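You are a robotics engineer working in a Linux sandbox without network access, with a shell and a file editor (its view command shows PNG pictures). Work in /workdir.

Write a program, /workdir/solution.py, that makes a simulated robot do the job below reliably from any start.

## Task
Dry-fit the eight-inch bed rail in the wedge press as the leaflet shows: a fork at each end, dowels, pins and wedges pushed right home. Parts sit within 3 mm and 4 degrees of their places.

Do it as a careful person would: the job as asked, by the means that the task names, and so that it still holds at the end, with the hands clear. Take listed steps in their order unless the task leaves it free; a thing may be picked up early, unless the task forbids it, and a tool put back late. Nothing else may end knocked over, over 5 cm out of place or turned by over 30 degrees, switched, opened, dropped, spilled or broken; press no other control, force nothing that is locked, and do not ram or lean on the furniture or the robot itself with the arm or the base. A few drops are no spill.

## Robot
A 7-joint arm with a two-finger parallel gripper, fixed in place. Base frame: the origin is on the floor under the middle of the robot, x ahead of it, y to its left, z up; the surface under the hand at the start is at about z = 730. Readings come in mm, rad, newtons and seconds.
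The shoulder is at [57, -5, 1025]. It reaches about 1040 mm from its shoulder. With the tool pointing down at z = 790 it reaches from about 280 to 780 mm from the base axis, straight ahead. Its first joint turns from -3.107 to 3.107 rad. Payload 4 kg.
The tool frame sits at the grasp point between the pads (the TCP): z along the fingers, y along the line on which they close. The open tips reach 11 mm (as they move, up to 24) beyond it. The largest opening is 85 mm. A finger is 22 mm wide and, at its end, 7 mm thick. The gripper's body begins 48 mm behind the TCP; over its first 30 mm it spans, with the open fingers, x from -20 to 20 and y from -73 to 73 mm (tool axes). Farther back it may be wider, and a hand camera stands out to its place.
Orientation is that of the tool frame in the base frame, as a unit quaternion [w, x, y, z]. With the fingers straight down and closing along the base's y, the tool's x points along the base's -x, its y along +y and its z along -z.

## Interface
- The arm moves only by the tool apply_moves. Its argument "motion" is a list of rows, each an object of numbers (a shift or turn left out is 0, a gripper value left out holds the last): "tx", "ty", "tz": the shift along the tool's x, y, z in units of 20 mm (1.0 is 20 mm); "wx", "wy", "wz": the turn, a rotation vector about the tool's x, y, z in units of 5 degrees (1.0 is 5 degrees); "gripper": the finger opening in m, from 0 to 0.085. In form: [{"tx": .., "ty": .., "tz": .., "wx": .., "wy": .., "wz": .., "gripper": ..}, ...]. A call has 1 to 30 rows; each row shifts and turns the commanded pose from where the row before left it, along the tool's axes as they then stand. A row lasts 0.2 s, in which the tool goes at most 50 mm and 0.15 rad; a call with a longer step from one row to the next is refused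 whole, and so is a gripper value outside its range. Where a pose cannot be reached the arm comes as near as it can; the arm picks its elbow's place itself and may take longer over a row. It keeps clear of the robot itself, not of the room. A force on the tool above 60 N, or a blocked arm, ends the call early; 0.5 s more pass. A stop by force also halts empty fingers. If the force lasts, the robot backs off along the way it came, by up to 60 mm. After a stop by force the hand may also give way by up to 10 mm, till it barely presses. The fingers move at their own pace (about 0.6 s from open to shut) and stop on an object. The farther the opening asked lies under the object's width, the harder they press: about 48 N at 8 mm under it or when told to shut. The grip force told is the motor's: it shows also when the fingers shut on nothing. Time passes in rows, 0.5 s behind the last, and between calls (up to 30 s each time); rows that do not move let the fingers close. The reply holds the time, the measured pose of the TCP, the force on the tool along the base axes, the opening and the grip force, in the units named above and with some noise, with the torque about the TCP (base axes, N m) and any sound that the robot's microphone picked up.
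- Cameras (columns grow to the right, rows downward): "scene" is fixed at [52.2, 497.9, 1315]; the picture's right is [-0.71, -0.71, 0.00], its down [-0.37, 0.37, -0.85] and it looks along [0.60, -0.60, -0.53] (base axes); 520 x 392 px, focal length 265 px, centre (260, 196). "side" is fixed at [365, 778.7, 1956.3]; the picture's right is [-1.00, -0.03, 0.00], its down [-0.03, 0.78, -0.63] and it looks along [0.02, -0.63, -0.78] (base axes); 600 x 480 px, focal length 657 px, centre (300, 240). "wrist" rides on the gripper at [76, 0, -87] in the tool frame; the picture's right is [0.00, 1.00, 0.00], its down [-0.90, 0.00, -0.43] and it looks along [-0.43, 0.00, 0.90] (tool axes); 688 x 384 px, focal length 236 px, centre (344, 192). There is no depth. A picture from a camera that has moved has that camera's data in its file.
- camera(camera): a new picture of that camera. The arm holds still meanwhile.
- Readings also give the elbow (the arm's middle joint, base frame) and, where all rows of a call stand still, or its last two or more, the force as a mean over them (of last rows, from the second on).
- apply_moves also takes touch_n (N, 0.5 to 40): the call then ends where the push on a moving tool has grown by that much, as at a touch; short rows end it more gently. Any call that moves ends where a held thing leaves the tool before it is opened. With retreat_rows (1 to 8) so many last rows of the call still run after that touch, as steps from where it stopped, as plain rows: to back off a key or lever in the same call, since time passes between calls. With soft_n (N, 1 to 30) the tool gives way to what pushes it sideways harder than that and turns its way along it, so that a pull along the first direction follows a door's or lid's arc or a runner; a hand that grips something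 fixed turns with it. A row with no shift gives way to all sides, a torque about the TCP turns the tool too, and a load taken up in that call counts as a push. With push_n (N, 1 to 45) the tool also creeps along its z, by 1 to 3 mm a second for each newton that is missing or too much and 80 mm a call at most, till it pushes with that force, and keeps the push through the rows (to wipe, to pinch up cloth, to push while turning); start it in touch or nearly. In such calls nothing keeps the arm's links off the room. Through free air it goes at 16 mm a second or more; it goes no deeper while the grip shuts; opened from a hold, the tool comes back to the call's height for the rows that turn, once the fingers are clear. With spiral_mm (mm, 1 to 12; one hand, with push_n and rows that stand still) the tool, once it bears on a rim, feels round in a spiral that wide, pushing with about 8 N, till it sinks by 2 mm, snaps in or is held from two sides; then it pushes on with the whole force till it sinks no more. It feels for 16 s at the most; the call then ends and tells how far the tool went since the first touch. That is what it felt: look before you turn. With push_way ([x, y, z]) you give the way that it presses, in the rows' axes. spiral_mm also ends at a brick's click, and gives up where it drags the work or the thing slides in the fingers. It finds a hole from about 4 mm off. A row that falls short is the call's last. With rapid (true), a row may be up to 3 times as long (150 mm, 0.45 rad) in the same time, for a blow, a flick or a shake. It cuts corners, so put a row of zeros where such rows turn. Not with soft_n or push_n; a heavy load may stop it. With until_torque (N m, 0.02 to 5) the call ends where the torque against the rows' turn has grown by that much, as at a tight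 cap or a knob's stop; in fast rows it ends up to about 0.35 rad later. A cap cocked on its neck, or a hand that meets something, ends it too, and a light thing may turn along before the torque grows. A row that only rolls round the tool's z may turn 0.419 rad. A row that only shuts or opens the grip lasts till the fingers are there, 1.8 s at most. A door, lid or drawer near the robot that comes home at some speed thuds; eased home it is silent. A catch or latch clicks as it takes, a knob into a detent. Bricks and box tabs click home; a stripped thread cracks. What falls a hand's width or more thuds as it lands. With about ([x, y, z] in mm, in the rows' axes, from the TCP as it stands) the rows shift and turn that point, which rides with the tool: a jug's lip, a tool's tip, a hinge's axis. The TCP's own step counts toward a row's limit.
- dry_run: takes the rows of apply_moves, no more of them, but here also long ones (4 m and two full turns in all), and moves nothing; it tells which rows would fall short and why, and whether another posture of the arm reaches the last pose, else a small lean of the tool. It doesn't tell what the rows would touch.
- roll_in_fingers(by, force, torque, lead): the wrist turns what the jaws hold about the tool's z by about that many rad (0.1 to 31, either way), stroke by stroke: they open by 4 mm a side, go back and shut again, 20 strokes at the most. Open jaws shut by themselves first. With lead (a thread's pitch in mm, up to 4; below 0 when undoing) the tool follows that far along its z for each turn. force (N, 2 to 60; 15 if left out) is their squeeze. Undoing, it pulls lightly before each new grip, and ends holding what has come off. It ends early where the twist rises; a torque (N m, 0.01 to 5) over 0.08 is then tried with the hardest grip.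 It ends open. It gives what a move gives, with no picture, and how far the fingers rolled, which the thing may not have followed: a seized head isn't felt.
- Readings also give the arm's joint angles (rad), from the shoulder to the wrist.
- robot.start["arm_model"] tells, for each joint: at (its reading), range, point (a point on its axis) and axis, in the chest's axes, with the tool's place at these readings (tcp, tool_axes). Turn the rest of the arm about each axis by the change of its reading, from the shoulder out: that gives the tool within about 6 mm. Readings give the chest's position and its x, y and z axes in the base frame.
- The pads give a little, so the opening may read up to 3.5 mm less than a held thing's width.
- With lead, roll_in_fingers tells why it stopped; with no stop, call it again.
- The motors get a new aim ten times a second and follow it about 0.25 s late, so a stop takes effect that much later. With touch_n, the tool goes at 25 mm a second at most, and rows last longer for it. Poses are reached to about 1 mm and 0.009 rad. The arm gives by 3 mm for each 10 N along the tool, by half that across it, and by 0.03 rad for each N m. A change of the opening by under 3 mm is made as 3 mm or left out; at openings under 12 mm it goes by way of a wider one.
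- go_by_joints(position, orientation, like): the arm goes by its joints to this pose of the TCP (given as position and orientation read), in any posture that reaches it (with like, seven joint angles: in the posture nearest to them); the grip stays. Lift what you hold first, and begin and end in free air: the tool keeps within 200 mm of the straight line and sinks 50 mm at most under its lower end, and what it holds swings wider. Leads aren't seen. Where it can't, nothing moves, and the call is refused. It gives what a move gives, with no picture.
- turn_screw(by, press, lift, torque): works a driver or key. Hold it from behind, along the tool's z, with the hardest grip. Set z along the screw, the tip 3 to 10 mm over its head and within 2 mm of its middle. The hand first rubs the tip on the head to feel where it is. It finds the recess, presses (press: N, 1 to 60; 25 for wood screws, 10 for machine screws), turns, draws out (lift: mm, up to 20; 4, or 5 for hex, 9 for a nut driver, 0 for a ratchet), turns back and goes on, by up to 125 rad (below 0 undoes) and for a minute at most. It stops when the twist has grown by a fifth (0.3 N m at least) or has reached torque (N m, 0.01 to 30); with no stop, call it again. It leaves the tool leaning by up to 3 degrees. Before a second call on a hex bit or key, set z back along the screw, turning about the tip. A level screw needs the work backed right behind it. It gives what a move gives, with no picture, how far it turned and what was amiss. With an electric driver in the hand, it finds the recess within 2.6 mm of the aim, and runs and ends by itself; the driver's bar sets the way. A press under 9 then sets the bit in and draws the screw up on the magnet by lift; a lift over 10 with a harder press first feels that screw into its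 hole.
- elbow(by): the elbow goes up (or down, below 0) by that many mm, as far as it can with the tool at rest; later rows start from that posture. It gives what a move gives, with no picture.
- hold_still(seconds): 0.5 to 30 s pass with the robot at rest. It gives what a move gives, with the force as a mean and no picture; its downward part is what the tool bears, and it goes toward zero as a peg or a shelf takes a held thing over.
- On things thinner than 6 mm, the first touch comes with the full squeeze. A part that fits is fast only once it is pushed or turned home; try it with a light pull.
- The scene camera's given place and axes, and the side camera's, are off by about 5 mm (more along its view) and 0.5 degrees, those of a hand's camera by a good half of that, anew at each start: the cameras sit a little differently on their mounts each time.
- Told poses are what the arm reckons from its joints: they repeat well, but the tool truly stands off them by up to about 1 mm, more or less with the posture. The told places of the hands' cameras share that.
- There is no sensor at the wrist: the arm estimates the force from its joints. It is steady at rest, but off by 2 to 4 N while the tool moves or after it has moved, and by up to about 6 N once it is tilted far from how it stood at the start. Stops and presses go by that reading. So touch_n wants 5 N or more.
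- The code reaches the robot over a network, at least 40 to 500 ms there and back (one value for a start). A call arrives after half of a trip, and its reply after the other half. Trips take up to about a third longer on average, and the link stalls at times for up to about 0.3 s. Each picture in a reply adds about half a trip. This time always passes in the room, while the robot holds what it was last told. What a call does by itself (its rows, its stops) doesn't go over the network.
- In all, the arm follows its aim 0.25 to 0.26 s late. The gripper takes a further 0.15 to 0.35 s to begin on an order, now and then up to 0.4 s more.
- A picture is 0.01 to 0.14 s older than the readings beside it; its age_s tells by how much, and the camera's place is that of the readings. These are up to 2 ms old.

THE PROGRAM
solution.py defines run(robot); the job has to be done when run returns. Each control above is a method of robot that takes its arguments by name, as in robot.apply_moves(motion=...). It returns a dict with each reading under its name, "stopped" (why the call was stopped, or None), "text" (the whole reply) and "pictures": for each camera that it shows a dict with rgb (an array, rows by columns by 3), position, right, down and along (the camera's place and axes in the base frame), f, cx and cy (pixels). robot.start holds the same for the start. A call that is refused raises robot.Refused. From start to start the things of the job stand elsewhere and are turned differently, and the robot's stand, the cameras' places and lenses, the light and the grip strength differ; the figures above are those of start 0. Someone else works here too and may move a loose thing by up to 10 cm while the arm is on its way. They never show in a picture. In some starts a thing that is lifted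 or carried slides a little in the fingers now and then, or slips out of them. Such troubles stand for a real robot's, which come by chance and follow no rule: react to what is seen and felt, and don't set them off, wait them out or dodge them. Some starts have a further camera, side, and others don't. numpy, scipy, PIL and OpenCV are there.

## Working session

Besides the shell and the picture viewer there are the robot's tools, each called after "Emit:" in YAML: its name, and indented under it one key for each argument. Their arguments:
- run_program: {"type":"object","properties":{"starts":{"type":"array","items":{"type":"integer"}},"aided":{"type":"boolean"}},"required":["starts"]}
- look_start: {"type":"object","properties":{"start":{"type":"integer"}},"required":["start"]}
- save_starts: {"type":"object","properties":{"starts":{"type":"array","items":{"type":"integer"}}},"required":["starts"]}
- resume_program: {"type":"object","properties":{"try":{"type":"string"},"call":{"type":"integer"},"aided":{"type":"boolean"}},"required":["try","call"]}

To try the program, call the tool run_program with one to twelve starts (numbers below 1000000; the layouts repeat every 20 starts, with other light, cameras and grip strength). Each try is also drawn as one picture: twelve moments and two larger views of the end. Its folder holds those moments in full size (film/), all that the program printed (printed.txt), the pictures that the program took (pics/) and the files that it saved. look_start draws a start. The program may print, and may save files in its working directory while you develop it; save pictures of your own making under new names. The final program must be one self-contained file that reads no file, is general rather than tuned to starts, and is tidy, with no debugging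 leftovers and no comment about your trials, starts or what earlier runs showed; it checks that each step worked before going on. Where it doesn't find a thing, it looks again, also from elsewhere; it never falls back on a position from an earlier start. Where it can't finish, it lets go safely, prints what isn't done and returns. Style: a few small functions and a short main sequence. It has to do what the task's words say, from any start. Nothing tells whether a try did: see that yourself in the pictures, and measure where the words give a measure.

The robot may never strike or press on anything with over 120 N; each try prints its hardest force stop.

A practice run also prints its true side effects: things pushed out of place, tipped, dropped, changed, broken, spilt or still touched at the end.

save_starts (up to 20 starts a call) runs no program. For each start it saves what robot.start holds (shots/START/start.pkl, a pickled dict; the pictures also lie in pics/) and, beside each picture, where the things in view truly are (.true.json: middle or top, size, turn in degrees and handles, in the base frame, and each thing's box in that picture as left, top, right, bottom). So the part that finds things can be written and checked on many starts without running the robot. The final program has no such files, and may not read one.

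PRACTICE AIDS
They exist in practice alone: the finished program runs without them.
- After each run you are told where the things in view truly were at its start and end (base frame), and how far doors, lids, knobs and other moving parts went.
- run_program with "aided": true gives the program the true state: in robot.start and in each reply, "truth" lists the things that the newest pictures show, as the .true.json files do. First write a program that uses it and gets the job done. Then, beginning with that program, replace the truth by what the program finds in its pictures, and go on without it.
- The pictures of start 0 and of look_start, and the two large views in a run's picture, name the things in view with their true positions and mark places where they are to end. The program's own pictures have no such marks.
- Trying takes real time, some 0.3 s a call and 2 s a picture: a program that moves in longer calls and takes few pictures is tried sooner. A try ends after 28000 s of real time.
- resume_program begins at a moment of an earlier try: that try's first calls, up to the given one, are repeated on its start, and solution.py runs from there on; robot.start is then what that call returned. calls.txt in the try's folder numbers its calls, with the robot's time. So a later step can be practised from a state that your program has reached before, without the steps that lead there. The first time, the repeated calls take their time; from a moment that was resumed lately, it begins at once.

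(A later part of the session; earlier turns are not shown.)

```bash
cd /workdir && ls && wc -l src/*.py dev.py && cat src/a_geometry.py src/b_parts.py
```

```text
DV.npy
DV1.6.npy
DV2.2.npy
G.json
G1.6.json
G2.2.json
a.txt
b.txt
base.py
col.pkl
dev.py
e1.py
e2.py
e3.py
e4.py
e5.py
e6.py
e7.py
ed.py
fit1.py
fit2.py
fitted.pkl
geo.py
jh.py
lg.sh
m1.py
mk.sh
mo.py
mont.py
o1.py
o10.py
o11.py
o12.py
o13.py
o14.py
o15.py
o16.py
o17.py
o18.py
o19.py
o2.py
o20.py
o21.py
o22.py
o23.py
o24.py
o25.py
o26.py
o27.py
o28.py
o29.py
o3.py
o4.py
o5.py
o6.py
o7.py
o8.py
o9.py
off.py
pics
prof.pkl
rect.py
runs
scan.py
sh.py
shots
solution.py
src
src_026
src_027
start0
t1.py
t2.py
t3.py
t4.py
v
vis0.py
  197 src/a_geometry.py
  157 src/b_parts.py
  126 src/c_arm.py
  272 src/d_vision.py
  111 src/e_plan.py
  122 src/f_cell.py
  122 src/g_find.py
  284 src/h_job.py
   78 dev.py
 1469 total
"""Dry-fit the eight-inch bed rail in the wedge press.

Every part has a small solid model. The models are found in the hand camera's
pictures by colour and fitted to their edges, on the bench and in the fingers.
Lengths are in mm, angles in degrees, and poses are 4 x 4 matrices.
"""
import collections
import copy
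import functools
import itertools

import cv2
import numpy as np
from numpy.linalg import inv, norm
from scipy.spatial.transform import Rotation

BENCH_Z = 730.0
BOTH = (1, -1)
FAR = 30.0


class Trouble(Exception):
    """A step did not work, and may be tried again."""


class Stuck(Exception):
    """The job can't be finished."""


# ---------------------------------------------------------------- geometry

def frame(place=(0, 0, 0), turn=(0, 0, 0)):
    """The pose with this position and this rotation vector."""
    pose = np.eye(4)
    pose[:3, :3] = Rotation.from_rotvec(np.radians(turn)).as_matrix()
    pose[:3, 3] = place
    return pose


def shift(x=0, y=0, z=0):
    return frame((x, y, z))


def spin(x=0, y=0, z=0):
    return frame(turn=(x, y, z))


def unframe(pose):
    """Position and rotation vector of a pose, as six numbers."""
    return np.r_[pose[:3, 3], np.degrees(Rotation.from_matrix(pose[:3, :3]).as_rotvec())]


def tool_pose(place, yaw, tilt=0, lean=0):
    """Fingers down with the camera on the side of yaw, then tipped toward that side by tilt."""
    return frame(place, (0, 0, yaw)) @ spin(x=180) @ spin(lean, tilt)


def apply(pose, points):
    return np.asarray(points, float) @ pose[:3, :3].T + pose[:3, 3]


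def unit(vectors):
    return vectors / (norm(vectors, axis=-1, keepdims=True) + 1e-12)


def heading(vector):
    return np.degrees(np.arctan2(vector[1], vector[0]))


def wrap(angle):
    return (angle + 180) % 360 - 180


class Solid:
    """A convex body between two matching rings of corners."""

    def __init__(self, ring_a, ring_b, round_sides=False):
        a, b = np.array(ring_a, float), np.array(ring_b, float)
        n, after = len(a), np.roll(np.arange(len(a)), -1)
        self.corners = np.vstack([a, b])
        ends = [np.cross(r[n // 3] - r[0], r[2 * n // 3] - r[0]) for r in (a, b)]
        normals = unit(np.vstack([np.cross(b[after] - a, b - a[after]), ends]))
        anchors = np.vstack([a, a[0], b[0]])
        normals *= np.sign(np.sum(normals * (anchors - self.corners.mean(0)), 1))[:, None]
        self.planes = np.c_[normals, -np.sum(normals * anchors, 1)]
        self.edges = [edge for i, j in enumerate(after) for edge in (
            (a[i], a[j], normals[i], normals[n], True),
            (b[i], b[j], normals[i], normals[n + 1], True),
            (a[i], b[i], normals[i], normals[i - 1 if i else n - 1], not round_sides))]

    def heights(self, points):
        """How far each point lies outside each face."""
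        return points @ self.planes[:, :3].T + self.planes[:, 3]

    def hides(self, points, eye):
        near, far = self.heights(points) + 0.15, self.heights(eye) + 0.15
        cut = near / (near - far + 1e-12)
        enter = np.where(near > 0, np.where(far < 0, cut, 2), 0).max(1)
        return enter < np.where((near < 0) & (far > 0), cut, 1).min(1)


def slab(outline, x):
    """The solid with this outline in y and z, between two values of x."""
    return Solid(*[[(end, y, z) for y, z in outline] for end in x])


def box(x, y, z):
    return slab([(y[0], z[0]), (y[1], z[0]), (y[1], z[1]), (y[0], z[1])], x)


def circle(centre, axis, radius, n=24):
    axis = unit(np.array(axis, float))
    u = unit(np.cross(axis, (0, 1, 0) if abs(axis[1]) < 0.9 else (1, 0, 0)))
    angles = np.arange(n) * 2 * np.pi / n
    return centre + radius * (np.outer(np.cos(angles), u) + np.outer(np.sin(angles), np.cross(axis, u)))


def rod(start, end, radius, end_radius=None):
    axis = np.subtract(end, start)
    return Solid(circle(start, axis, radius), circle(end, axis, end_radius or radius), True)


class Shape:
    """Solids and hole mouths, with points along the edges that a camera can see."""

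    def __init__(self, solids, holes=(), spacing=2.5, painted=None):
        self.solids, self.painted = solids, painted or self
        self.corners = np.vstack([solid.corners for solid in solids])
        self.middle = (self.corners.min(0) + self.corners.max(0)) / 2
        self.radius = norm(self.corners - self.middle, axis=1).max()
        edges = [edge for solid in solids for edge in solid.edges]
        for centre, normal, radius in holes:
            rim = circle(centre, normal, radius)
            edges += [(p, q, normal, normal, True) for p, q in zip(rim, np.roll(rim, 1, 0))]
        rows = []
        for p, q, face_a, face_b, sharp in edges:
            n = max(1, round(norm(q - p) / spacing))
            rows += [np.r_[p + (q - p) * (i + 0.5) / n, unit(q - p), face_a, face_b, sharp, norm(q - p) / n]
                     for i in range(n)]
        rows = np.array(rows)
        filled = sum(self.distance(rows[:, :3] + 0.3 * (a * rows[:, 6:9] + b * rows[:, 9:12])) < -0.01
                     for a, b in ((1, -1), (-1, 1), (1, 1)))
        rows = rows[filled % 2 == 0]
        self.points, self.tangents, self.faces_a, self.faces_b = np.hsplit(rows[:, :12], 4)
        self.sharp, self.lengths = rows[:, 12] > 0, rows[:, 13]
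        self.skin = self.points[np.unique(np.round(self.points / 7), axis=0, return_index=True)[1]]
        self.core = solids[0].corners.mean(0)

    def flesh(self):
        """Some points that lie well inside the painted body."""
        points = np.random.default_rng(0).uniform(self.corners.min(0), self.corners.max(0), (900, 3))
        return points[self.painted.distance(points) < -1][:20]

    def distance(self, points):
        """A lower bound of the points' distance from the shape, below 0 inside it."""
        return np.min([solid.heights(points).max(1) for solid in self.solids], 0)

    def facing(self, eye):
        """The numbers of the edge points that are turned to this eye."""
        rays = unit(eye - self.points)
        a, b = np.sum(rays * self.faces_a, 1), np.sum(rays * self.faces_b, 1)
        return np.flatnonzero(np.where(self.sharp, np.maximum(a, b) > np.where(a == b, 0.25, 0.02), a * b < 0))

    def hides(self, points, eye):
        """Which of the points lie behind the shape for this eye."""
        near = norm(np.cross(unit(points - eye), self.middle - eye), axis=1) < self.radius
        if near.any():
            near[near] = np.any([solid.hides(points[near], eye) for solid in self.solids], 0)
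        return near


def finger_reach(opening):
    """How far the finger tips stand beyond the TCP."""
    return np.interp(opening, (0, 10, 20, 32, 46, 60, 72, 85), (23.8, 24, 23.8, 23.1, 21.4, 18.7, 15.6, 11))


@functools.cache
def gripper_shape(opening):
    """The gripper's body and fingers, in the tool frame."""
    half, tip = opening / 2, finger_reach(opening)
    knuckle = np.interp(opening, (0, 46), (66, 76)), np.interp(opening, (0, 46, 85), (-62, -78, -95))
    solids = [box((-20, 20), (-42, 42), (-100, -49))]
    for s in BOTH:
        solids += [
            box((-11.3, 11.3), (s * half, s * (half + 7.5)), (tip - 38, tip)),
            slab([(s * (half + y), tip - z) for y, z in ((7, 2), (13, 8), (17, 40), (7, 40))], (-9, 9)),
            slab([(s * (half + 1), tip - 43), (s * (half + 5), tip - 38), (s * (half + 33), tip - 43),
                  (s * knuckle[0], knuckle[1]), (s * 8, -80)], (-17, 17))]
    return Shape(solids, spacing=6)


WRIST_SHAPE = Shape(
    [rod((0, 0, -92), (0, 0, -300), 40), box((-54, -25), (-18, 18), (-127, -80)),
     box((40, 86), (-48, 48), (-168, -136)),
     Solid(*[[(x, y, z) for x, z in ((60, -98), (91, -82), (103, -106), (72, -124))] for y in (-17, 17)])],
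    spacing=6)

# ---------------------------------------------------------------- the parts
# Frames have z up and x along the press. The press's y points to the robot.

POST_X, POST_INNER, POST_OUTER, POST_FRONT, POST_TOP = 173.1, 158.2, 188.0, 30.2, 295.0
BASE_TOP, BLOCK_TOP, PIN_Z, FORK_X = 18.0, 55.5, 273.6, 128.0
WIDE, NARROW, FORK_SLOT, FORK_HEIGHT, BATTEN_HEIGHT = 133.0, 70.0, 90.0, 104.0, 22.0
DOWEL_HOLES = (-120, 120, -72, 72, -24, 24)

PRESS = Shape(
    [box((-200, 200), (-55, 55), (0, BASE_TOP))]
    + [box((a * 55.4, a * 104.7), (b * 10.5, b * 39.8), (BASE_TOP, BLOCK_TOP)) for a in BOTH for b in BOTH]
    + [box((a * POST_INNER, a * POST_OUTER), (b * 10.3, b * POST_FRONT), (BASE_TOP, POST_TOP))
       for a in BOTH for b in BOTH]
    + [box((a * 151.8, a * POST_OUTER), (-10.3, 10.3), (BASE_TOP, 57)) for a in BOTH],
    [((a * POST_X, b * y, PIN_Z), (0, b * side, 0), 5.4)
     for a in BOTH for b in BOTH for y, side in ((POST_FRONT, 1), (10.3, -1))])
WIDE_BOARD = Shape([box((-150, 150), (-9.8, 9.8), (0, WIDE))], [((x, 0, WIDE), (0, 0, 1), 4.95) for x in DOWEL_HOLES])
NARROW_BOARD = Shape([box((-150, 150), (-9.7, 9.7), (0, NARROW))])
BATTEN = Shape([box((-156.8, 156.8), (-16, 16), (0, BATTEN_HEIGHT))]
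               + [box((a * 156.8, a * 218), (-9.4, 9.4), (0, BATTEN_HEIGHT)) for a in BOTH])
FORK = Shape([box((-14.7, 14.7), (-23, 23), (FORK_SLOT, FORK_HEIGHT))]
             + [box((-14.7, 14.7), (b * 10.6, b * 23), (0, FORK_SLOT)) for b in BOTH], spacing=1.5)
WEDGE = Shape([box((0, 24), (-16, 16), (0, 20)),
               Solid(*[[(-66.3, y, 0), (0, y, 0), (0, y, 12), (-66.3, y, 6)] for y in (-8.8, 8.8)])], spacing=1.5)
KNOB = Shape([rod((0, 0, 0), (22.3, 0, 0), 10.7)])
PIN = Shape(KNOB.solids + [rod((0, 0, 0), (-69, 0, 0), 4.9), rod((-69, 0, 0), (-72.5, 0, 0), 4.9, 3)],
            spacing=1.5, painted=KNOB)
DOWEL = Shape([rod((0, 0, 3), (0, 0, 41), 4.65), rod((0, 0, 3), (0, 0, 0.2), 4.65, 3.2),
               rod((0, 0, 41), (0, 0, 43.8), 4.65, 3.2)], spacing=1.5)
DOWEL_BLOCK = Shape([box((-60, 60), (-38, 38), (0, 18))])
PIN_CRADLE = Shape([box((-45, 45), (-24, 24), (0, 26))])
DOWEL_SEATS = [(x, y, 4) for x in (44, 0, -44) for y in (22, -22)]
LEAFLET = Shape([slab([(0, 1), (-152, 264), (-153, 263.4), (-1, 0.4)], (-212, 212))], spacing=6)
BENCH_AND_WALL = Shape([box((-900, 700), (-275, 235), (-40, 0)), box((-900, 700), (-400, -280), (-40, 900))], spacing=999)
RACK = Shape([box((259, 391), (y - 15, y + 15), (0, 38)) for y in (-78, 122)], spacing=6)
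ROBOT_COLUMN = Shape([rod((60, 0, 600), (60, 0, 1120), 60)], spacing=25)

# A tone is log(red / green), log(green / blue) and log(green). A colour runs from a shaded to a lit tone.
TONES = np.float32([[1, 0, 0], [-1, 1, 1], [0, -1, 0]])
MAT_TONE = (-0.25, -0.32, -2.21)
PINE = (0.58, 0.86, -2.8), (0.28, 0.52, -0.4)
BEECH = (0.40, 0.68, -2.2), (0.23, 0.42, -0.4)
CHERRY = (0.85, 0.77, -3.1), (0.38, 0.47, -0.4)
MAPLE = (0.16, 0.31, -1.2), (0.10, 0.27, 0.0)
WALNUT = (0.77, 0.50, -4.7), (0.69, 0.49, -2.6)
BLUE = (-1.0, -1.07, -3.1), (-0.65, -0.81, -1.4)
RED = (1.55, 0.33, -3.1), (1.0, 0.20, -1.4)


class Thing:
    """A part or a fixture. While it is held, grip is its pose in the tool frame."""

    def __init__(self, name, shape, colour=None, rise=0, pose=None):
        self.name, self.shape, self.colour, self.rest = name, shape, colour, shift(z=rise)
        self.pose, self.grip, self.hides_others = pose, None, True

    def pose_at(self, tool):
        return self.pose if self.grip is None else tool @ self.grip

    def put(self, pose):
        """Set the grip of a held thing, else the pose."""
        self.pose, self.grip = (pose, None) if self.grip is None else (self.pose, pose)

    @property
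    def centre(self):
        return apply(self.pose, self.shape.middle)

    def distance(self, points):
        """A lower bound of the nearest point's distance from the thing, up to FAR."""
        local, corners = apply(inv(self.pose), points), self.shape.corners
        near = local[np.all((local > corners.min(0) - FAR) & (local < corners.max(0) + FAR), 1)]
        return min(FAR, self.shape.distance(near).min()) if len(near) else FAR

    def pivot(self, tool):
        """The level frame that small moves of the thing are told in: at its middle, or between the pads."""
        at = self.pose @ frame(self.shape.middle) if self.grip is None else tool @ shift(z=14)
        return inv(self.pose_at(tool)) @ frame(at[:3, 3], (0, 0, heading(at[:3, 1]) - 90))

    def gap(self, *others):
        """The least distance from the other things, up to FAR."""
        near = [t for t in others if norm(self.centre - t.centre) < self.shape.radius + t.shape.radius + FAR]
        return min((a.distance(apply(b.pose, b.shape.skin)) for t in near for a, b in ((self, t), (t, self))),
                   default=FAR)


Hold = collections.namedtuple("Hold", "penalty tool width opening")

HALF_TURN = [np.eye(4), spin(z=180)]
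ROLLS = [spin(x=angle) for angle in (0, 15, -15)]
SPINS = [spin(z=angle) for angle in range(0, 360, 30)]
LENGTHWISE, CROSSWISE = (0, 180), (90, -90)


def holds(pinch, width, bite, yaws=LENGTHWISE, penalty=0):
    """Holds from above that close on this point of a part, with the finger tips going bite beyond it."""
    return [Hold(penalty + abs(tilt) / 2 + 14 - play,
                 tool_pose(pinch, yaw, tilt) @ shift(z=bite - finger_reach(width)), width, width + play)
            for tilt in (-30, -25, -20, -10, 0, 10, 20, 25, 30) for yaw in yaws for play in (14, 7)]


def holds_all_round(pinch, width, turn=(0, 0, 0), bites=(7, 3), penalty=0):
    """Holds from all sides that close on this point along the turned y, with the pads' middles or their corners."""
    spots = [(0, bite) for bite in bites] + [(side * 8.9, 2.2) for side in BOTH]
    return [Hold(penalty + 24 - bite - play + abs(aside) / 3, frame(pinch, turn) @ tool_pose((0, 0, 0), yaw, tilt)
                 @ shift(aside, 0, bite - finger_reach(width)), width, width + play)
            for tilt in range(-180, 180, 15) for yaw in LENGTHWISE for play in (12, 5) for aside, bite in spots]


class Part(Thing):
    """A loose thing, with what is known of its kind.

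    back: where it is pushed home.  spare: holds that serve only to set it down in the open.
    rise: its height where it is laid out.  falls: the turns in which it may come to lie.
    turns: moves that leave it the same.  axis: that of a round part.  play: how readily it swings in the fingers."""

    def __init__(self, name, shape, colour, back, holds, spare=(), rise=0, falls=(), turns=HALF_TURN,
                 axis=(0, 0, 0), play=1):
        super().__init__(name, shape, colour, rise)
        self.holds, self.spare = [sorted(choices, key=lambda hold: hold.penalty) for choices in (holds, spare)]
        self.lies = [shift(z=-apply(turn, shape.corners)[:, 2].min()) @ turn for turn in [np.eye(4), *falls]]
        self.back, self.turns, self.axis, self.play, self.long = back, turns, np.array(axis), play, shape.radius > 100
        self.hold, self.seat, self.origin, self.lost = None, None, None, False

    def lay(self):
        """Take out the roll of a round part, and lay the part flat on a side that it nearly lies on."""
        pose = max((self.pose @ spin(*self.axis * angle) for angle in range(360)), key=lambda p: p[2, 2] - p[2, 0])
        up = max(((pose @ turn)[:3, :3] @ rest[2, :3] for turn in self.turns for rest in self.lies), key=lambda v: v[2])
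        middle = frame(self.centre)
        self.pose = middle @ spin(*np.degrees(np.cross(up, (0, 0, 1))) * (up[2] > 0.993)) @ inv(middle) @ pose


def make_parts():
    ends = [np.eye(4), frame((0, 0, 44), (0, 180, 0))]
    flips = [frame((0, 0, BATTEN_HEIGHT), turn) for turn in ((180, 0, 0), (0, 180, 0))]
    kinds = {
        Part("wide board", WIDE_BOARD, CHERRY, (0, 0, WIDE), holds((0, 0, WIDE - 17), 20, 17), rise=4): 1,
        Part("narrow board", NARROW_BOARD, CHERRY, (0, 0, NARROW), holds((0, 0, NARROW - 17), 20, 17), rise=4): 1,
        Part("batten", BATTEN, MAPLE, (0, 0, BATTEN_HEIGHT), holds((0, 0, 15), 32, 9), turns=HALF_TURN + flips): 1,
        Part("fork", FORK, WALNUT, (0, 0, FORK_HEIGHT), holds((0, 0, 90), 46, 13),
             holds_all_round((0, 0, 90), 46, bites=(12, 5)) + holds_all_round((0, 0, 45), 46, bites=(12, 5))
             + holds_all_round((0, 0, 95), 30, (0, 0, 90), (12, 5)),
             falls=[spin(y=90), spin(x=90), spin(y=180)], play=0.25): 2,
        Part("wedge", WEDGE, RED, (25, 0, 20), holds((15, 0, 13), 32, 7),
             holds((12, 0, 16), 24, 2.5, CROSSWISE) + holds((12, 0, 16), 24, 2.5, (72, -72, 108, -108), 6)
             + holds_all_round((12, 0, 10), 32) + holds_all_round((12, 0, 16), 24, (0, 0, 90), (3,)),
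             falls=[spin(y=90), spin(y=-6.2) @ spin(x=90), spin(y=-6.2) @ spin(x=-90), spin(y=-12) @ spin(x=180)],
             turns=[np.eye(4)], play=0.25): 2,
        Part("pin", PIN, BLUE, (23.2, 0, 10.7), holds((14, 0, 0), 22, 10) + holds((14, 0, 0), 22, 4.5, penalty=25),
             holds_all_round((11, 0, 0), 22) + holds_all_round((-25, 0, 0), 10, bites=(3,)),
             rise=25, falls=[spin(y=-4.8)], turns=ROLLS, axis=(1, 0, 0), play=0.25): 2,
        Part("dowel", DOWEL, BEECH, (0, 0, 44), holds((0, 0, 33), 10, 10),
             holds_all_round((0, 0, 24), 10, bites=(3,)) + holds_all_round((0, 0, 37), 10, bites=(3,))
             + holds_all_round((0, 0, 22), 44, (90, 0, 0), (3,), 20),
             rise=4, falls=[spin(y=90)], turns=[end @ turn for end in ends for turn in SPINS],
             axis=(0, 0, 1), play=0.01): len(DOWEL_HOLES)}
    return [copy.copy(part) for part, count in kinds.items() for _ in range(count)]
```

```bash
cd /workdir && cat src/c_arm.py src/d_vision.py
```

```text
# ---------------------------------------------------------------- the arm

SHOULDER, UPPER_ARM, FOREARM, WRIST = np.array([60.0, 0.0, 1025.0]), 420.8, 314.4, 309.5


def bearing(place):
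    return heading(place - SHOULDER)


def tool_angles(tool):
    """The yaw, tilt and lean of a tool pose, with the yaw unwrapped as the last joint turns."""
    x, y, z, w = Rotation.from_matrix((tool @ spin(x=180))[:3, :3]).as_quat()
    yaw = np.degrees(2 * np.arctan2(z, w))
    lean, tilt, _ = unframe(spin(x=180) @ spin(z=-yaw) @ tool)[3:]
    return np.array([bearing(tool[:3, 3]) + wrap(yaw - bearing(tool[:3, 3])), tilt, lean])


def forearm(tool):
    """Elbow and wrist for this tool pose, or None if the joints don't reach it with ease."""
    to_wrist = tool[:3, 3] - WRIST * tool[:3, 2] - SHOULDER
    span = norm(to_wrist)
    if not 256 < span < 726 or norm(to_wrist[:2]) < 150:
        return None
    across = unit(np.cross((0, 0, 1), to_wrist))
    along = (span ** 2 + UPPER_ARM ** 2 - FOREARM ** 2) / (2 * span)
    elbow = unit(to_wrist) * along + np.cross(unit(to_wrist), across) * np.sqrt(UPPER_ARM ** 2 - along ** 2)
    lower = unit(to_wrist - elbow)
    hinge = np.cross(lower, tool[:3, 2])
    roll = np.degrees(np.arctan2(hinge @ tool[:3, 0], -hinge @ tool[:3, 1]))
    if hinge @ across < 0.12 or lower @ tool[:3, 2] < -0.39 or abs(roll) > 165:
        return None
    return SHOULDER + elbow, SHOULDER + to_wrist


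def between(start, end, step, turn):
    """Tool poses after start up to end, at most step mm and turn degrees apart."""
    a, b = [np.r_[pose[:3, 3], tool_angles(pose)] for pose in (start, end)]
    n = int(np.ceil(max(norm((b - a)[:3]) / step, norm((b - a)[3:]) / turn, 1e-3)))
    return [tool_pose(v[:3], *v[3:]) for v in np.linspace(a, b, n + 1)[1:]]


class Arm:
    """Moves the tool through poses, and keeps track of the pose that it was last told."""

    def __init__(self, robot):
        self.robot = robot
        self.reading, self.offset = robot.start, np.eye(4)
        self.aim = self.tool

    @property
    def tool(self):
        pose = frame(self.reading["position"])
        pose[:3, :3] = Rotation.from_quat(np.roll(self.reading["orientation"], -1)).as_matrix()
        return self.offset @ pose

    @property
    def opening(self):
        return self.reading["opening"]

    @property
    def force(self):
        return np.array(self.reading["wrist_force"])

    def register(self, offset):
        """Take this as the way from the told poses to the true ones."""
        self.aim, self.offset = offset @ inv(self.offset) @ self.aim, offset

    def follow(self, poses, **options):
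        """Go through the poses, one a row. Tells whether the arm came through without a stop."""
        for first in range(0, len(poses), 30):
            rows, passed = [], [self.aim]
            for pose in poses[first:first + 30]:
                row = np.round(unframe(inv(self.aim) @ pose) / (20, 20, 20, 5, 5, 5), 2)
                rows.append(dict(zip(("tx", "ty", "tz", "wx", "wy", "wz"), row.tolist())))
                passed += [self.aim @ frame(row[:3] * 20 * k, row[3:] * 5 * k) for k in np.linspace(0, 1, 41)[1:]]
                self.aim = passed[-1]
            self.reading = self.robot.apply_moves(motion=rows, **options)
            if self.reading["stopped"] or "out of reach" in self.reading["text"]:
                place = self.tool[:3, 3]
                self.aim = min(passed, key=lambda pose: norm(pose[:3, 3] - place))
                if norm(self.aim[:3, 3] - place) > 3:
                    self.aim = self.tool
                return False
        return True

    def move(self, *goals, step=30, turn=6.5, **options):
        """Go to the goals on straight lines."""
        legs = zip((self.aim,) + goals, goals)
        return self.follow([pose for a, b in legs for pose in between(a, b, step, turn)], **options)

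    def settle(self):
        """In free air the tool stands at its aim, but for the arm's scatter."""
        miss = unframe(inv(self.aim) @ self.tool)
        self.aim = self.aim @ frame(*[v * (0.35 if norm(v) < usual else 1) for v, usual in ((miss[:3], 1.2), (miss[3:], 0.6))])

    def glide(self, *goals, **options):
        """Go through free air."""
        if not self.move(*goals, **options):
            raise Trouble(f"the arm was stopped on its way: {self.reading['stopped']}")
        self.settle()

    def shove(self, home, way, enough, limit):
        """Push toward home in small steps, and steer against the arm's sideways give. Gives the distance left.

        The push ends at the limit's force, or where less than enough is left and it meets a firm stop."""
        rest, left = self.force, (home - self.tool)[:3, 3] @ way
        for _ in range(30):
            aim = frame((3 - left) * way) @ home @ inv(self.tool) @ self.aim
            moved, before = self.move(aim, step=5), left
            force, left = (rest - self.force) @ way, (home - self.tool)[:3, 3] @ way
            print(f"  press {left:.1f}/{force:.0f}", moved, unframe(inv(home) @ self.tool), home[:3, :3].T @ (self.force - rest)) #D
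            if not moved or force > limit or left < -4 or (left < enough and before - left < 1 and force > limit / 3):
                break
        return left

    def lift_elbow(self):
        """The ways are planned for an elbow that stands over the line from shoulder to wrist."""
        joints = forearm(self.aim)
        if joints and norm(self.reading["elbow"] - joints[0]) > 50:
            print("  ELBOW", self.robot.n, norm(self.reading["elbow"] - joints[0]), self.reading["joint angles"]) #D
            self.reading = self.robot.elbow(by=300)
            print("   ->", norm(self.reading["elbow"] - joints[0]), self.reading["joint angles"]) #D

    def set_fingers(self, opening):
        self.reading = self.robot.apply_moves(motion=[{"gripper": float(np.clip(opening, 0, 85)) / 1000}])

# ---------------------------------------------------------------- seeing

def camera_pose(picture):
    pose = frame(picture["position"])
    pose[:3, :3] = Rotation.from_matrix(np.c_[picture["right"], picture["down"], picture["along"]]).as_matrix()
    return pose


class View:
    """A picture of the hand camera, with the pose of the tool that it was taken from."""

    def __init__(self, picture, tool, opening):
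        self.tool, self.focal = tool, picture["f"]
        self.centre = np.array([picture["cx"], picture["cy"]]) - 0.5
        self.light = cv2.GaussianBlur((picture["rgb"] / np.float32(255)) ** 2.2, (0, 0), 0.6)
        self.tones = np.log(self.light + 0.002) @ TONES
        self.size = np.array(self.light.shape[1::-1])
        self.hand = Thing("hand", gripper_shape(round(opening)), pose=tool)

    def pixels(self, points):
        """Where points that are given in the camera's frame lie in the picture."""
        return points[..., :2] / np.maximum(points[..., 2:], 1) * self.focal + self.centre

    def shows(self, points):
        pixels = self.pixels(points)
        return (points[:, 2] > 20) & np.all((pixels > 3) & (pixels < self.size - 4), 1)

    def index(self, pixels):
        return pixels.round().astype(int) @ (1, self.size[0])

    def blank(self, image, shape, pose):
        """Clear the pixels of a shape that has this pose in the camera's frame."""
        for corners in (apply(pose, solid.corners) for solid in shape.solids):
            if corners[:, 2].min() > 2:
                cv2.fillConvexPoly(image, cv2.convexHull(self.pixels(corners).astype(np.int32)), 0)

    def sample(self, image, pixels, kind=cv2.INTER_LINEAR):
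        return cv2.remap(image, pixels.astype(np.float32), None, kind, borderMode=cv2.BORDER_REPLICATE)

    def edges_near(self, pixels, normals, reach):
        """Offset and sharpness of the likeliest edge on the normal through each pixel."""
        steps = np.arange(-reach - 1, reach + 1.01, 0.5)
        lines = pixels[:, None] + steps[:, None] * normals[:, None]
        light = sum(self.sample(self.light, lines + k * normals[:, None, ::-1] * (1, -1), cv2.INTER_CUBIC)
                    for k in (-1, 0, 1)) / 3
        slope, contrast = [norm(v[:, 2:] - v[:, :-2], axis=2) for v in (light, 255 * np.abs(light) ** (1 / 2.2))]
        peaks = (slope[:, 1:-1] >= slope[:, :-2]) & (slope[:, 1:-1] > slope[:, 2:])
        merit = peaks * np.minimum(contrast[:, 1:-1], 30) * np.exp(-(steps[2:-2] / reach) ** 2)
        rows, best = np.arange(len(pixels)), merit.argmax(1)
        a, b, c = (slope[rows, best + k] for k in range(3))
        offsets = steps[best + 2] + np.clip(0.25 * (a - c) / (a - 2 * b + c - 1e-9), -0.5, 0.5)
        return offsets, np.clip((contrast[rows, best + 1] - 4) / 14, 0, 1) * (merit.max(1) > 0)


class Sight:
    """Finds the things in views. It knows them all, as they hide each other."""

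    def __init__(self, things, mount):
        self.things, self.told_mount, self.mount = things, mount, mount
        self.cast, self.clarity = np.zeros(3, np.float32), 1.0

    def in_camera(self, thing, view):
        return inv(view.tool @ self.mount) @ thing.pose_at(view.tool)

    def unhidden(self, points, view):
        """Which of these points in the camera's frame can be seen."""
        clear = view.shows(points)
        for thing in [view.hand] + [t for t in self.things if t.pose is not None]:
            back = inv(self.in_camera(thing, view))
            if clear.any():
                clear[clear] = ~thing.shape.hides(apply(back, points[clear]), back[:3, 3])
        return clear

    def visible_edges(self, thing, view):
        pose = self.in_camera(thing, view)
        facing = thing.shape.facing(inv(pose)[:3, 3])
        return facing[self.unhidden(apply(pose, thing.shape.points[facing]), view)]

    def measure(self, thing, seen, reach, pivot):
        """For edge points: how they move with the thing and the mount, their offset, sharpness and length."""
        shape, rows = thing.shape, [np.zeros((0, 15))]
        for view, chosen in seen:
            if len(chosen):
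                pose = self.in_camera(thing, view)
                points = apply(pose, shape.points[chosen])
                pixels = view.pixels(points)
                along = (view.pixels(points + 0.1 * shape.tangents[chosen] @ pose[:3, :3].T) - pixels) * 10
                normals = unit(along)[:, ::-1] * (-1, 1)
                pull = np.c_[normals, -np.sum(normals * points[:, :2], 1) / points[:, 2]] * view.focal / points[:, 2:]
                own, arms = pull @ (pose @ pivot)[:3, :3], apply(inv(pivot), shape.points[chosen])
                rows.append(np.c_[own, np.radians(np.cross(arms, own)), -pull, np.radians(np.cross(pull, points)),
                                  *view.edges_near(pixels, normals, reach), norm(along, axis=1) * shape.lengths[chosen]])
        return np.vstack(rows)[:, :12], *np.vstack(rows)[:, 12:].T

    def refine(self, thing, views, slack, reaches=(6, 4, 2.5, 1.5, 1.5), mount_slack=(1e-4, 1e-4)):
        """Fit the thing's pose to the edges. The slack tells how far it may be off, along and about level axes."""
        start, mount, step = thing.pose if thing.grip is None else thing.grip, self.mount, np.zeros(12)
        pivot, stiffness = thing.pivot(views[0].tool), np.diag(np.r_[slack, np.repeat(mount_slack, 3)] ** -2.0)
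        for turn, reach in enumerate(reaches):
            if turn % 3 == 0:
                seen = [(view, self.visible_edges(thing, view)) for view in views]
            moves, offsets, sharpness, lengths = self.measure(thing, seen, reach, pivot)
            change = np.zeros(12)
            for scale in (2, 1, 0.5, 0.3):
                misses = (offsets - moves @ change) / (reach * scale)
                weighted = moves.T * sharpness * lengths / (1 + misses ** 2) ** 2 / (1.2 + lengths.sum() / 400)
                change = np.linalg.solve(weighted @ moves + stiffness, weighted @ offsets - stiffness @ step)
            step += change
            thing.put(start @ pivot @ frame(step[:3], step[3:6]) @ inv(pivot))
            self.mount = mount @ frame(step[6:9], step[9:])

    def merit(self, thing, views, axis=None):
        """The share of the thing's edges that is found, or of those that tell its place along an axis."""
        seen = [(view, self.visible_edges(thing, view)) for view in views]
        moves, offsets, sharpness, lengths = self.measure(thing, seen, 1.5, thing.pivot(views[0].tool))
        if axis is not None:
            lengths = lengths * np.abs(moves[:, axis]) / np.abs(moves[:, axis]).max(initial=1e-6)
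        found = np.minimum(2 * sharpness, 1) * (np.abs(offsets) < 0.8)
        return found @ lengths / (lengths.sum() + (20 if axis is None else 4)) / self.clarity

    def refit_held(self, part, view):
        """Fit a part in the fingers. It is taken to have slid down or swung only where that fits much better."""
        before, pivot = part.grip, part.pivot(view.tool)
        self.refine(part, [view], (0.2 * part.play, 0.3, 0.2, 0.01, 0.05, 0.1), (2.5, 1.5, 1.5))
        fits = [(self.merit(part, [view], 2) + 0.17, part.grip)]
        for drop, swing in itertools.product(range(0, 22, 5), (0, 6 * part.play, -6 * part.play)):
            part.grip = before @ pivot @ spin(y=swing) @ shift(z=-drop) @ inv(pivot)
            slack = 0.3 if part.long else 8 * part.play, 0.4, 3, 0.01, 0.05 + 3 * part.play, 0.1
            self.refine(part, [view], slack, (8, 6, 4, 2.5, 1.5, 1.5))
            move = np.abs(unframe(inv(before @ pivot) @ part.grip @ pivot))
            fits.append((self.merit(part, [view], 2) - (min(move[2], 8) + min(move[4], 5) / max(part.play, 0.25)) / 100, part.grip))
        part.grip = max(fits, key=lambda fit: fit[0])[1]

    def balance(self, views):
        """Learn the colour cast and the brightness from the mat, the bluest wide area at the bench's height."""
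        points, tones = np.mgrid[0:700:15, -700:400:15, BENCH_Z:BENCH_Z + 1].reshape(3, -1).T, []
        for view in views:
            seen = apply(inv(view.tool @ self.mount), points)
            columns, rows = view.pixels(seen[self.unhidden(seen, view)]).astype(int).T
            tones.append(view.tones[rows, columns])
        tones = np.vstack(tones)
        warmth = tones[:, 0] + tones[:, 1]
        self.cast = np.median(tones[warmth < np.percentile(warmth, 8) + 0.25], 0) - np.float32(MAT_TONE)

    def likeness(self, view, colour):
        """How well each pixel matches the colour, which bleaches where it is too bright for the camera."""
        logs = np.minimum((np.linspace(*colour, 16) + self.cast) @ inv(TONES), 0)
        level = view.tones @ inv(TONES).sum(1)
        expected = np.dstack([np.interp(level, logs.sum(1), tone) for tone in (logs @ TONES).T])
        spread = 0.1 + 0.06 * abs(colour[0][0]), 0.1 + 0.04 * abs(colour[0][1]), 0.35
        return np.float32(1 / (1 + (np.sum(((view.tones - expected) / spread) ** 2, 2) / 5) ** 3))

    def open_pixels(self, view, sought):
        """The pixels that show neither the hand nor a known thing that may hide the one sought."""
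        mask = np.ones(view.light.shape[:2], np.float32)
        for thing in [view.hand] + [t for t in self.things if t.pose is not None and t is not sought]:
            if thing.hides_others:
                view.blank(mask, thing.shape, self.in_camera(thing, view))
        return mask

    def colour_slices(self, thing, views, planes, cells):
        """On each plane: how well the views agree that the thing's colour is there."""
        totals = np.zeros((len(planes), cells[1], cells[0], 2), np.float32)
        for view in views:
            mask = self.open_pixels(view, thing)
            layers = np.dstack([mask * (1 - self.likeness(view, thing.colour)), mask])
            for total, plane in zip(totals, planes):
                rays = (inv(view.tool @ self.mount) @ plane)[:3, [0, 1, 3]]
                warp = np.vstack([rays[:2] * view.focal + np.outer(view.centre, rays[2]), rays[2]])
                ahead = rays[2, 0] * np.arange(cells[0]) + rays[2, 1] * np.arange(cells[1])[:, None] + rays[2, 2] > 20
                total += ahead[..., None] * cv2.warpPerspective(
                    layers, warp, cells, flags=cv2.INTER_LINEAR | cv2.WARP_INVERSE_MAP)
        return np.clip((totals[..., 1] - 1.5 * totals[..., 0] + 0.1) / (totals[..., 1] + 0.3), 0, 1)

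    def guesses(self, thing, views, ground, span, rest):
        """Poses on the ground, at most span from its origin, where the colour has the thing's outline."""
        body = thing.shape.painted
        corners = apply(rest, body.corners)
        radius, low, high = norm(corners[:, :2], axis=1).max(), corners[:, 2].min(), corners[:, 2].max()
        cell, heights = np.clip(radius / 14, 1.5, 4), low + (high - low) * np.array([0.05, 0.5, 0.93])
        half, n = np.ceil(np.divide(span, cell)).astype(int), int(radius / cell) + 5
        planes = [ground @ shift(*-half * cell, z) @ np.diag([cell, cell, 1, 1]) for z in heights]
        slices = self.colour_slices(thing, views, planes, tuple(2 * half + 1))
        grid = np.mgrid[-n:n + 1, -n:n + 1][::-1].reshape(2, -1).T * cell
        gaps = [body.distance(apply(inv(rest), np.c_[grid, np.full(len(grid), z)])).reshape(2 * n + 1, -1)
                for z in heights]
        masks = [(gap < 0, (gap > cell) & (gap < 4 * cell)) for gap in gaps]
        kernels = [np.float32(inside / inside.sum() - ring / ring.sum()) for inside, ring in masks]
        found = []
        for yaw in np.linspace(0, 360, int(3.2 * radius / cell), endpoint=False):
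            turn = cv2.getRotationMatrix2D((n, n), -yaw, 1)
            score = np.mean([cv2.filter2D(layer, -1, cv2.warpAffine(kernel, turn, kernel.shape))
                             for layer, kernel in zip(slices, kernels)], 0)
            peaks = np.argwhere((score >= cv2.dilate(score, np.ones((9, 9)))) & (score > max(0.12, 0.6 * score.max())))
            found += [(score[row, column], ground @ frame((*((column, row) - half) * cell, 0), (0, 0, yaw)) @ rest)
                      for row, column in peaks[np.argsort(-score[tuple(peaks.T)])[:4]]]
        return found

    def clues(self, thing, view):
        """Maps of what no known thing explains: edges in each of eight directions, and the thing's colour."""
        known, colour = np.zeros(view.light.shape[:2], np.uint8), self.likeness(view, thing.colour)
        for other in (t for t in self.things if t.pose is not None and t is not thing):
            pose = self.in_camera(other, view)
            for pixel in view.pixels(apply(pose, other.shape.points[self.visible_edges(other, view)])):
                cv2.circle(known, pixel.round().astype(int), 1, 1, 2)
            if other.name == thing.name:
                view.blank(colour, other.shape.painted, pose)
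        dx, dy = [cv2.Sobel(255 * view.light ** (1 / 2.2), -1, *order, scale=1 / 8) for order in ((1, 0), (0, 1))]
        slopes = np.array([norm(dx * np.sin(angle) - dy * np.cos(angle), axis=2) for angle in np.arange(8) * np.pi / 8])
        edges = np.float32(np.clip((slopes - 2 * np.roll(slopes, 4, 0) - 2) / 8, 0, 1) * (1 - known))
        return np.array([cv2.blur(cv2.dilate(layer, np.ones((3, 3))), (3, 3)) for layer in edges] + [colour])

    def stencil(self, thing, view):
        """Where 32 edge points and the flesh of the thing lie in the maps of clues, counted from its core."""
        shape, pose = thing.shape, self.in_camera(thing, view)
        facing = shape.facing(inv(pose)[:3, 3])
        a, b = [view.pixels(apply(pose, shape.points[facing] + k * shape.tangents[facing])) for k in (0, 0.1)]
        lengths = np.cumsum(norm(b - a, axis=1) * shape.lengths[facing])
        chosen = np.searchsorted(lengths, (np.arange(32) + 0.5) / 32 * lengths[-1])
        layers = np.r_[np.round(heading((b - a)[chosen].T) / 22.5) % 8, np.full(len(shape.flesh), 8)]
        pixels = np.vstack([a[chosen], view.pixels(apply(pose, shape.flesh))]) - view.pixels(apply(pose, shape.core))
        return layers.astype(int) * view.size.prod() + view.index(pixels)

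    def tumbled(self, part, views, places):
        """Poses in any turn, with the part's core at one of the places, where its colour and edges show."""
        maps, found = [self.clues(part, view) for view in views], []
        seen = [apply(inv(view.tool @ self.mount), places) for view in views]
        at = np.array([view.index(view.pixels(points)) * view.shows(points) for view, points in zip(views, seen)])
        tint = np.array([layers[8].flat[index] * (index > 0) for layers, index in zip(maps, at)])
        keep = np.flatnonzero(tint.sum(0) > 1.2)
        weights = np.array([self.unhidden(points[keep], view) for view, points in zip(views, seen)])
        weights = weights / (weights.sum(0) + 0.5)
        tinted = np.sum(tint[:, keep] * weights, 0) > 0.55
        keep, weights = keep[tinted], weights[:, tinted]
        tiles = np.round(places[keep] / 60) @ (1, 100, 10000)
        turns = np.random.default_rng(0).normal(size=(int(part.shape.radius ** 2 / (4 if part.axis.any() else 2)), 4))
        for tile, turn in itertools.product(set(tiles), Rotation.from_quat(turns).as_rotvec(degrees=True)):
            some, rest, score = keep[tiles == tile], spin(*turn) @ frame(-part.shape.core), 0
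            part.pose = frame(places[some].mean(0)) @ rest
            for view, layers, index, weight in zip(views, maps, at, weights[:, tiles == tile]):
                if weight.any():
                    hits = layers.take(index[some, None] + self.stencil(part, view), mode="clip")
                    score = score + weight * hits[:, :32].mean(1) * hits[:, 32:].mean(1)
            found.append((score.max(), frame(places[some[score.argmax()]]) @ rest))
        return found

    def ranked(self, thing, views, guesses, slack=(10, 10, 2, 0.03, 0.03, 10), tries=6):
        """Fit the thing from the best of these guesses that differ. Gives merits and poses, the best first."""
        fits, tried = [], []
        for score, thing.pose in sorted(guesses, key=lambda guess: -guess[0]):
            corners = apply(thing.pose, thing.shape.corners)
            if all(norm(corners[:, None] - other, axis=2).min(1).max() > 6 + thing.shape.radius / 8 for other in tried):
                self.refine(thing, views, slack, (8, 6, 5, 4, 3, 2.5, 1.5, 1.5))
                fits.append((score ** 0.25 * self.merit(thing, views), thing.pose))
                tried.append(corners)
            if len(fits) == tries:
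                break
        return sorted(fits, key=lambda fit: -fit[0])

    def search(self, thing, views, ground, span):
        """Set the thing to its likeliest pose as it is laid out on the ground. Gives the merit of that pose."""
        fits = self.ranked(thing, views, self.guesses(thing, views, ground, span, thing.rest))
        merit, thing.pose = fits[0] if fits else (0, None)
        return merit

    def fit_freely(self, part, views):
        """Fit a part that may lie in any way. Gives the merit of the fit."""
        self.refine(part, views, (5, 5, 5, 10, 10, 10), (8, 6, 4, 3, 2.5, 1.5, 1.5))
        part.lay()
        self.refine(part, views, (5, 5, 5, 0.03, 0.03, 10), (3, 2, 1.5))
        return self.merit(part, views)
```

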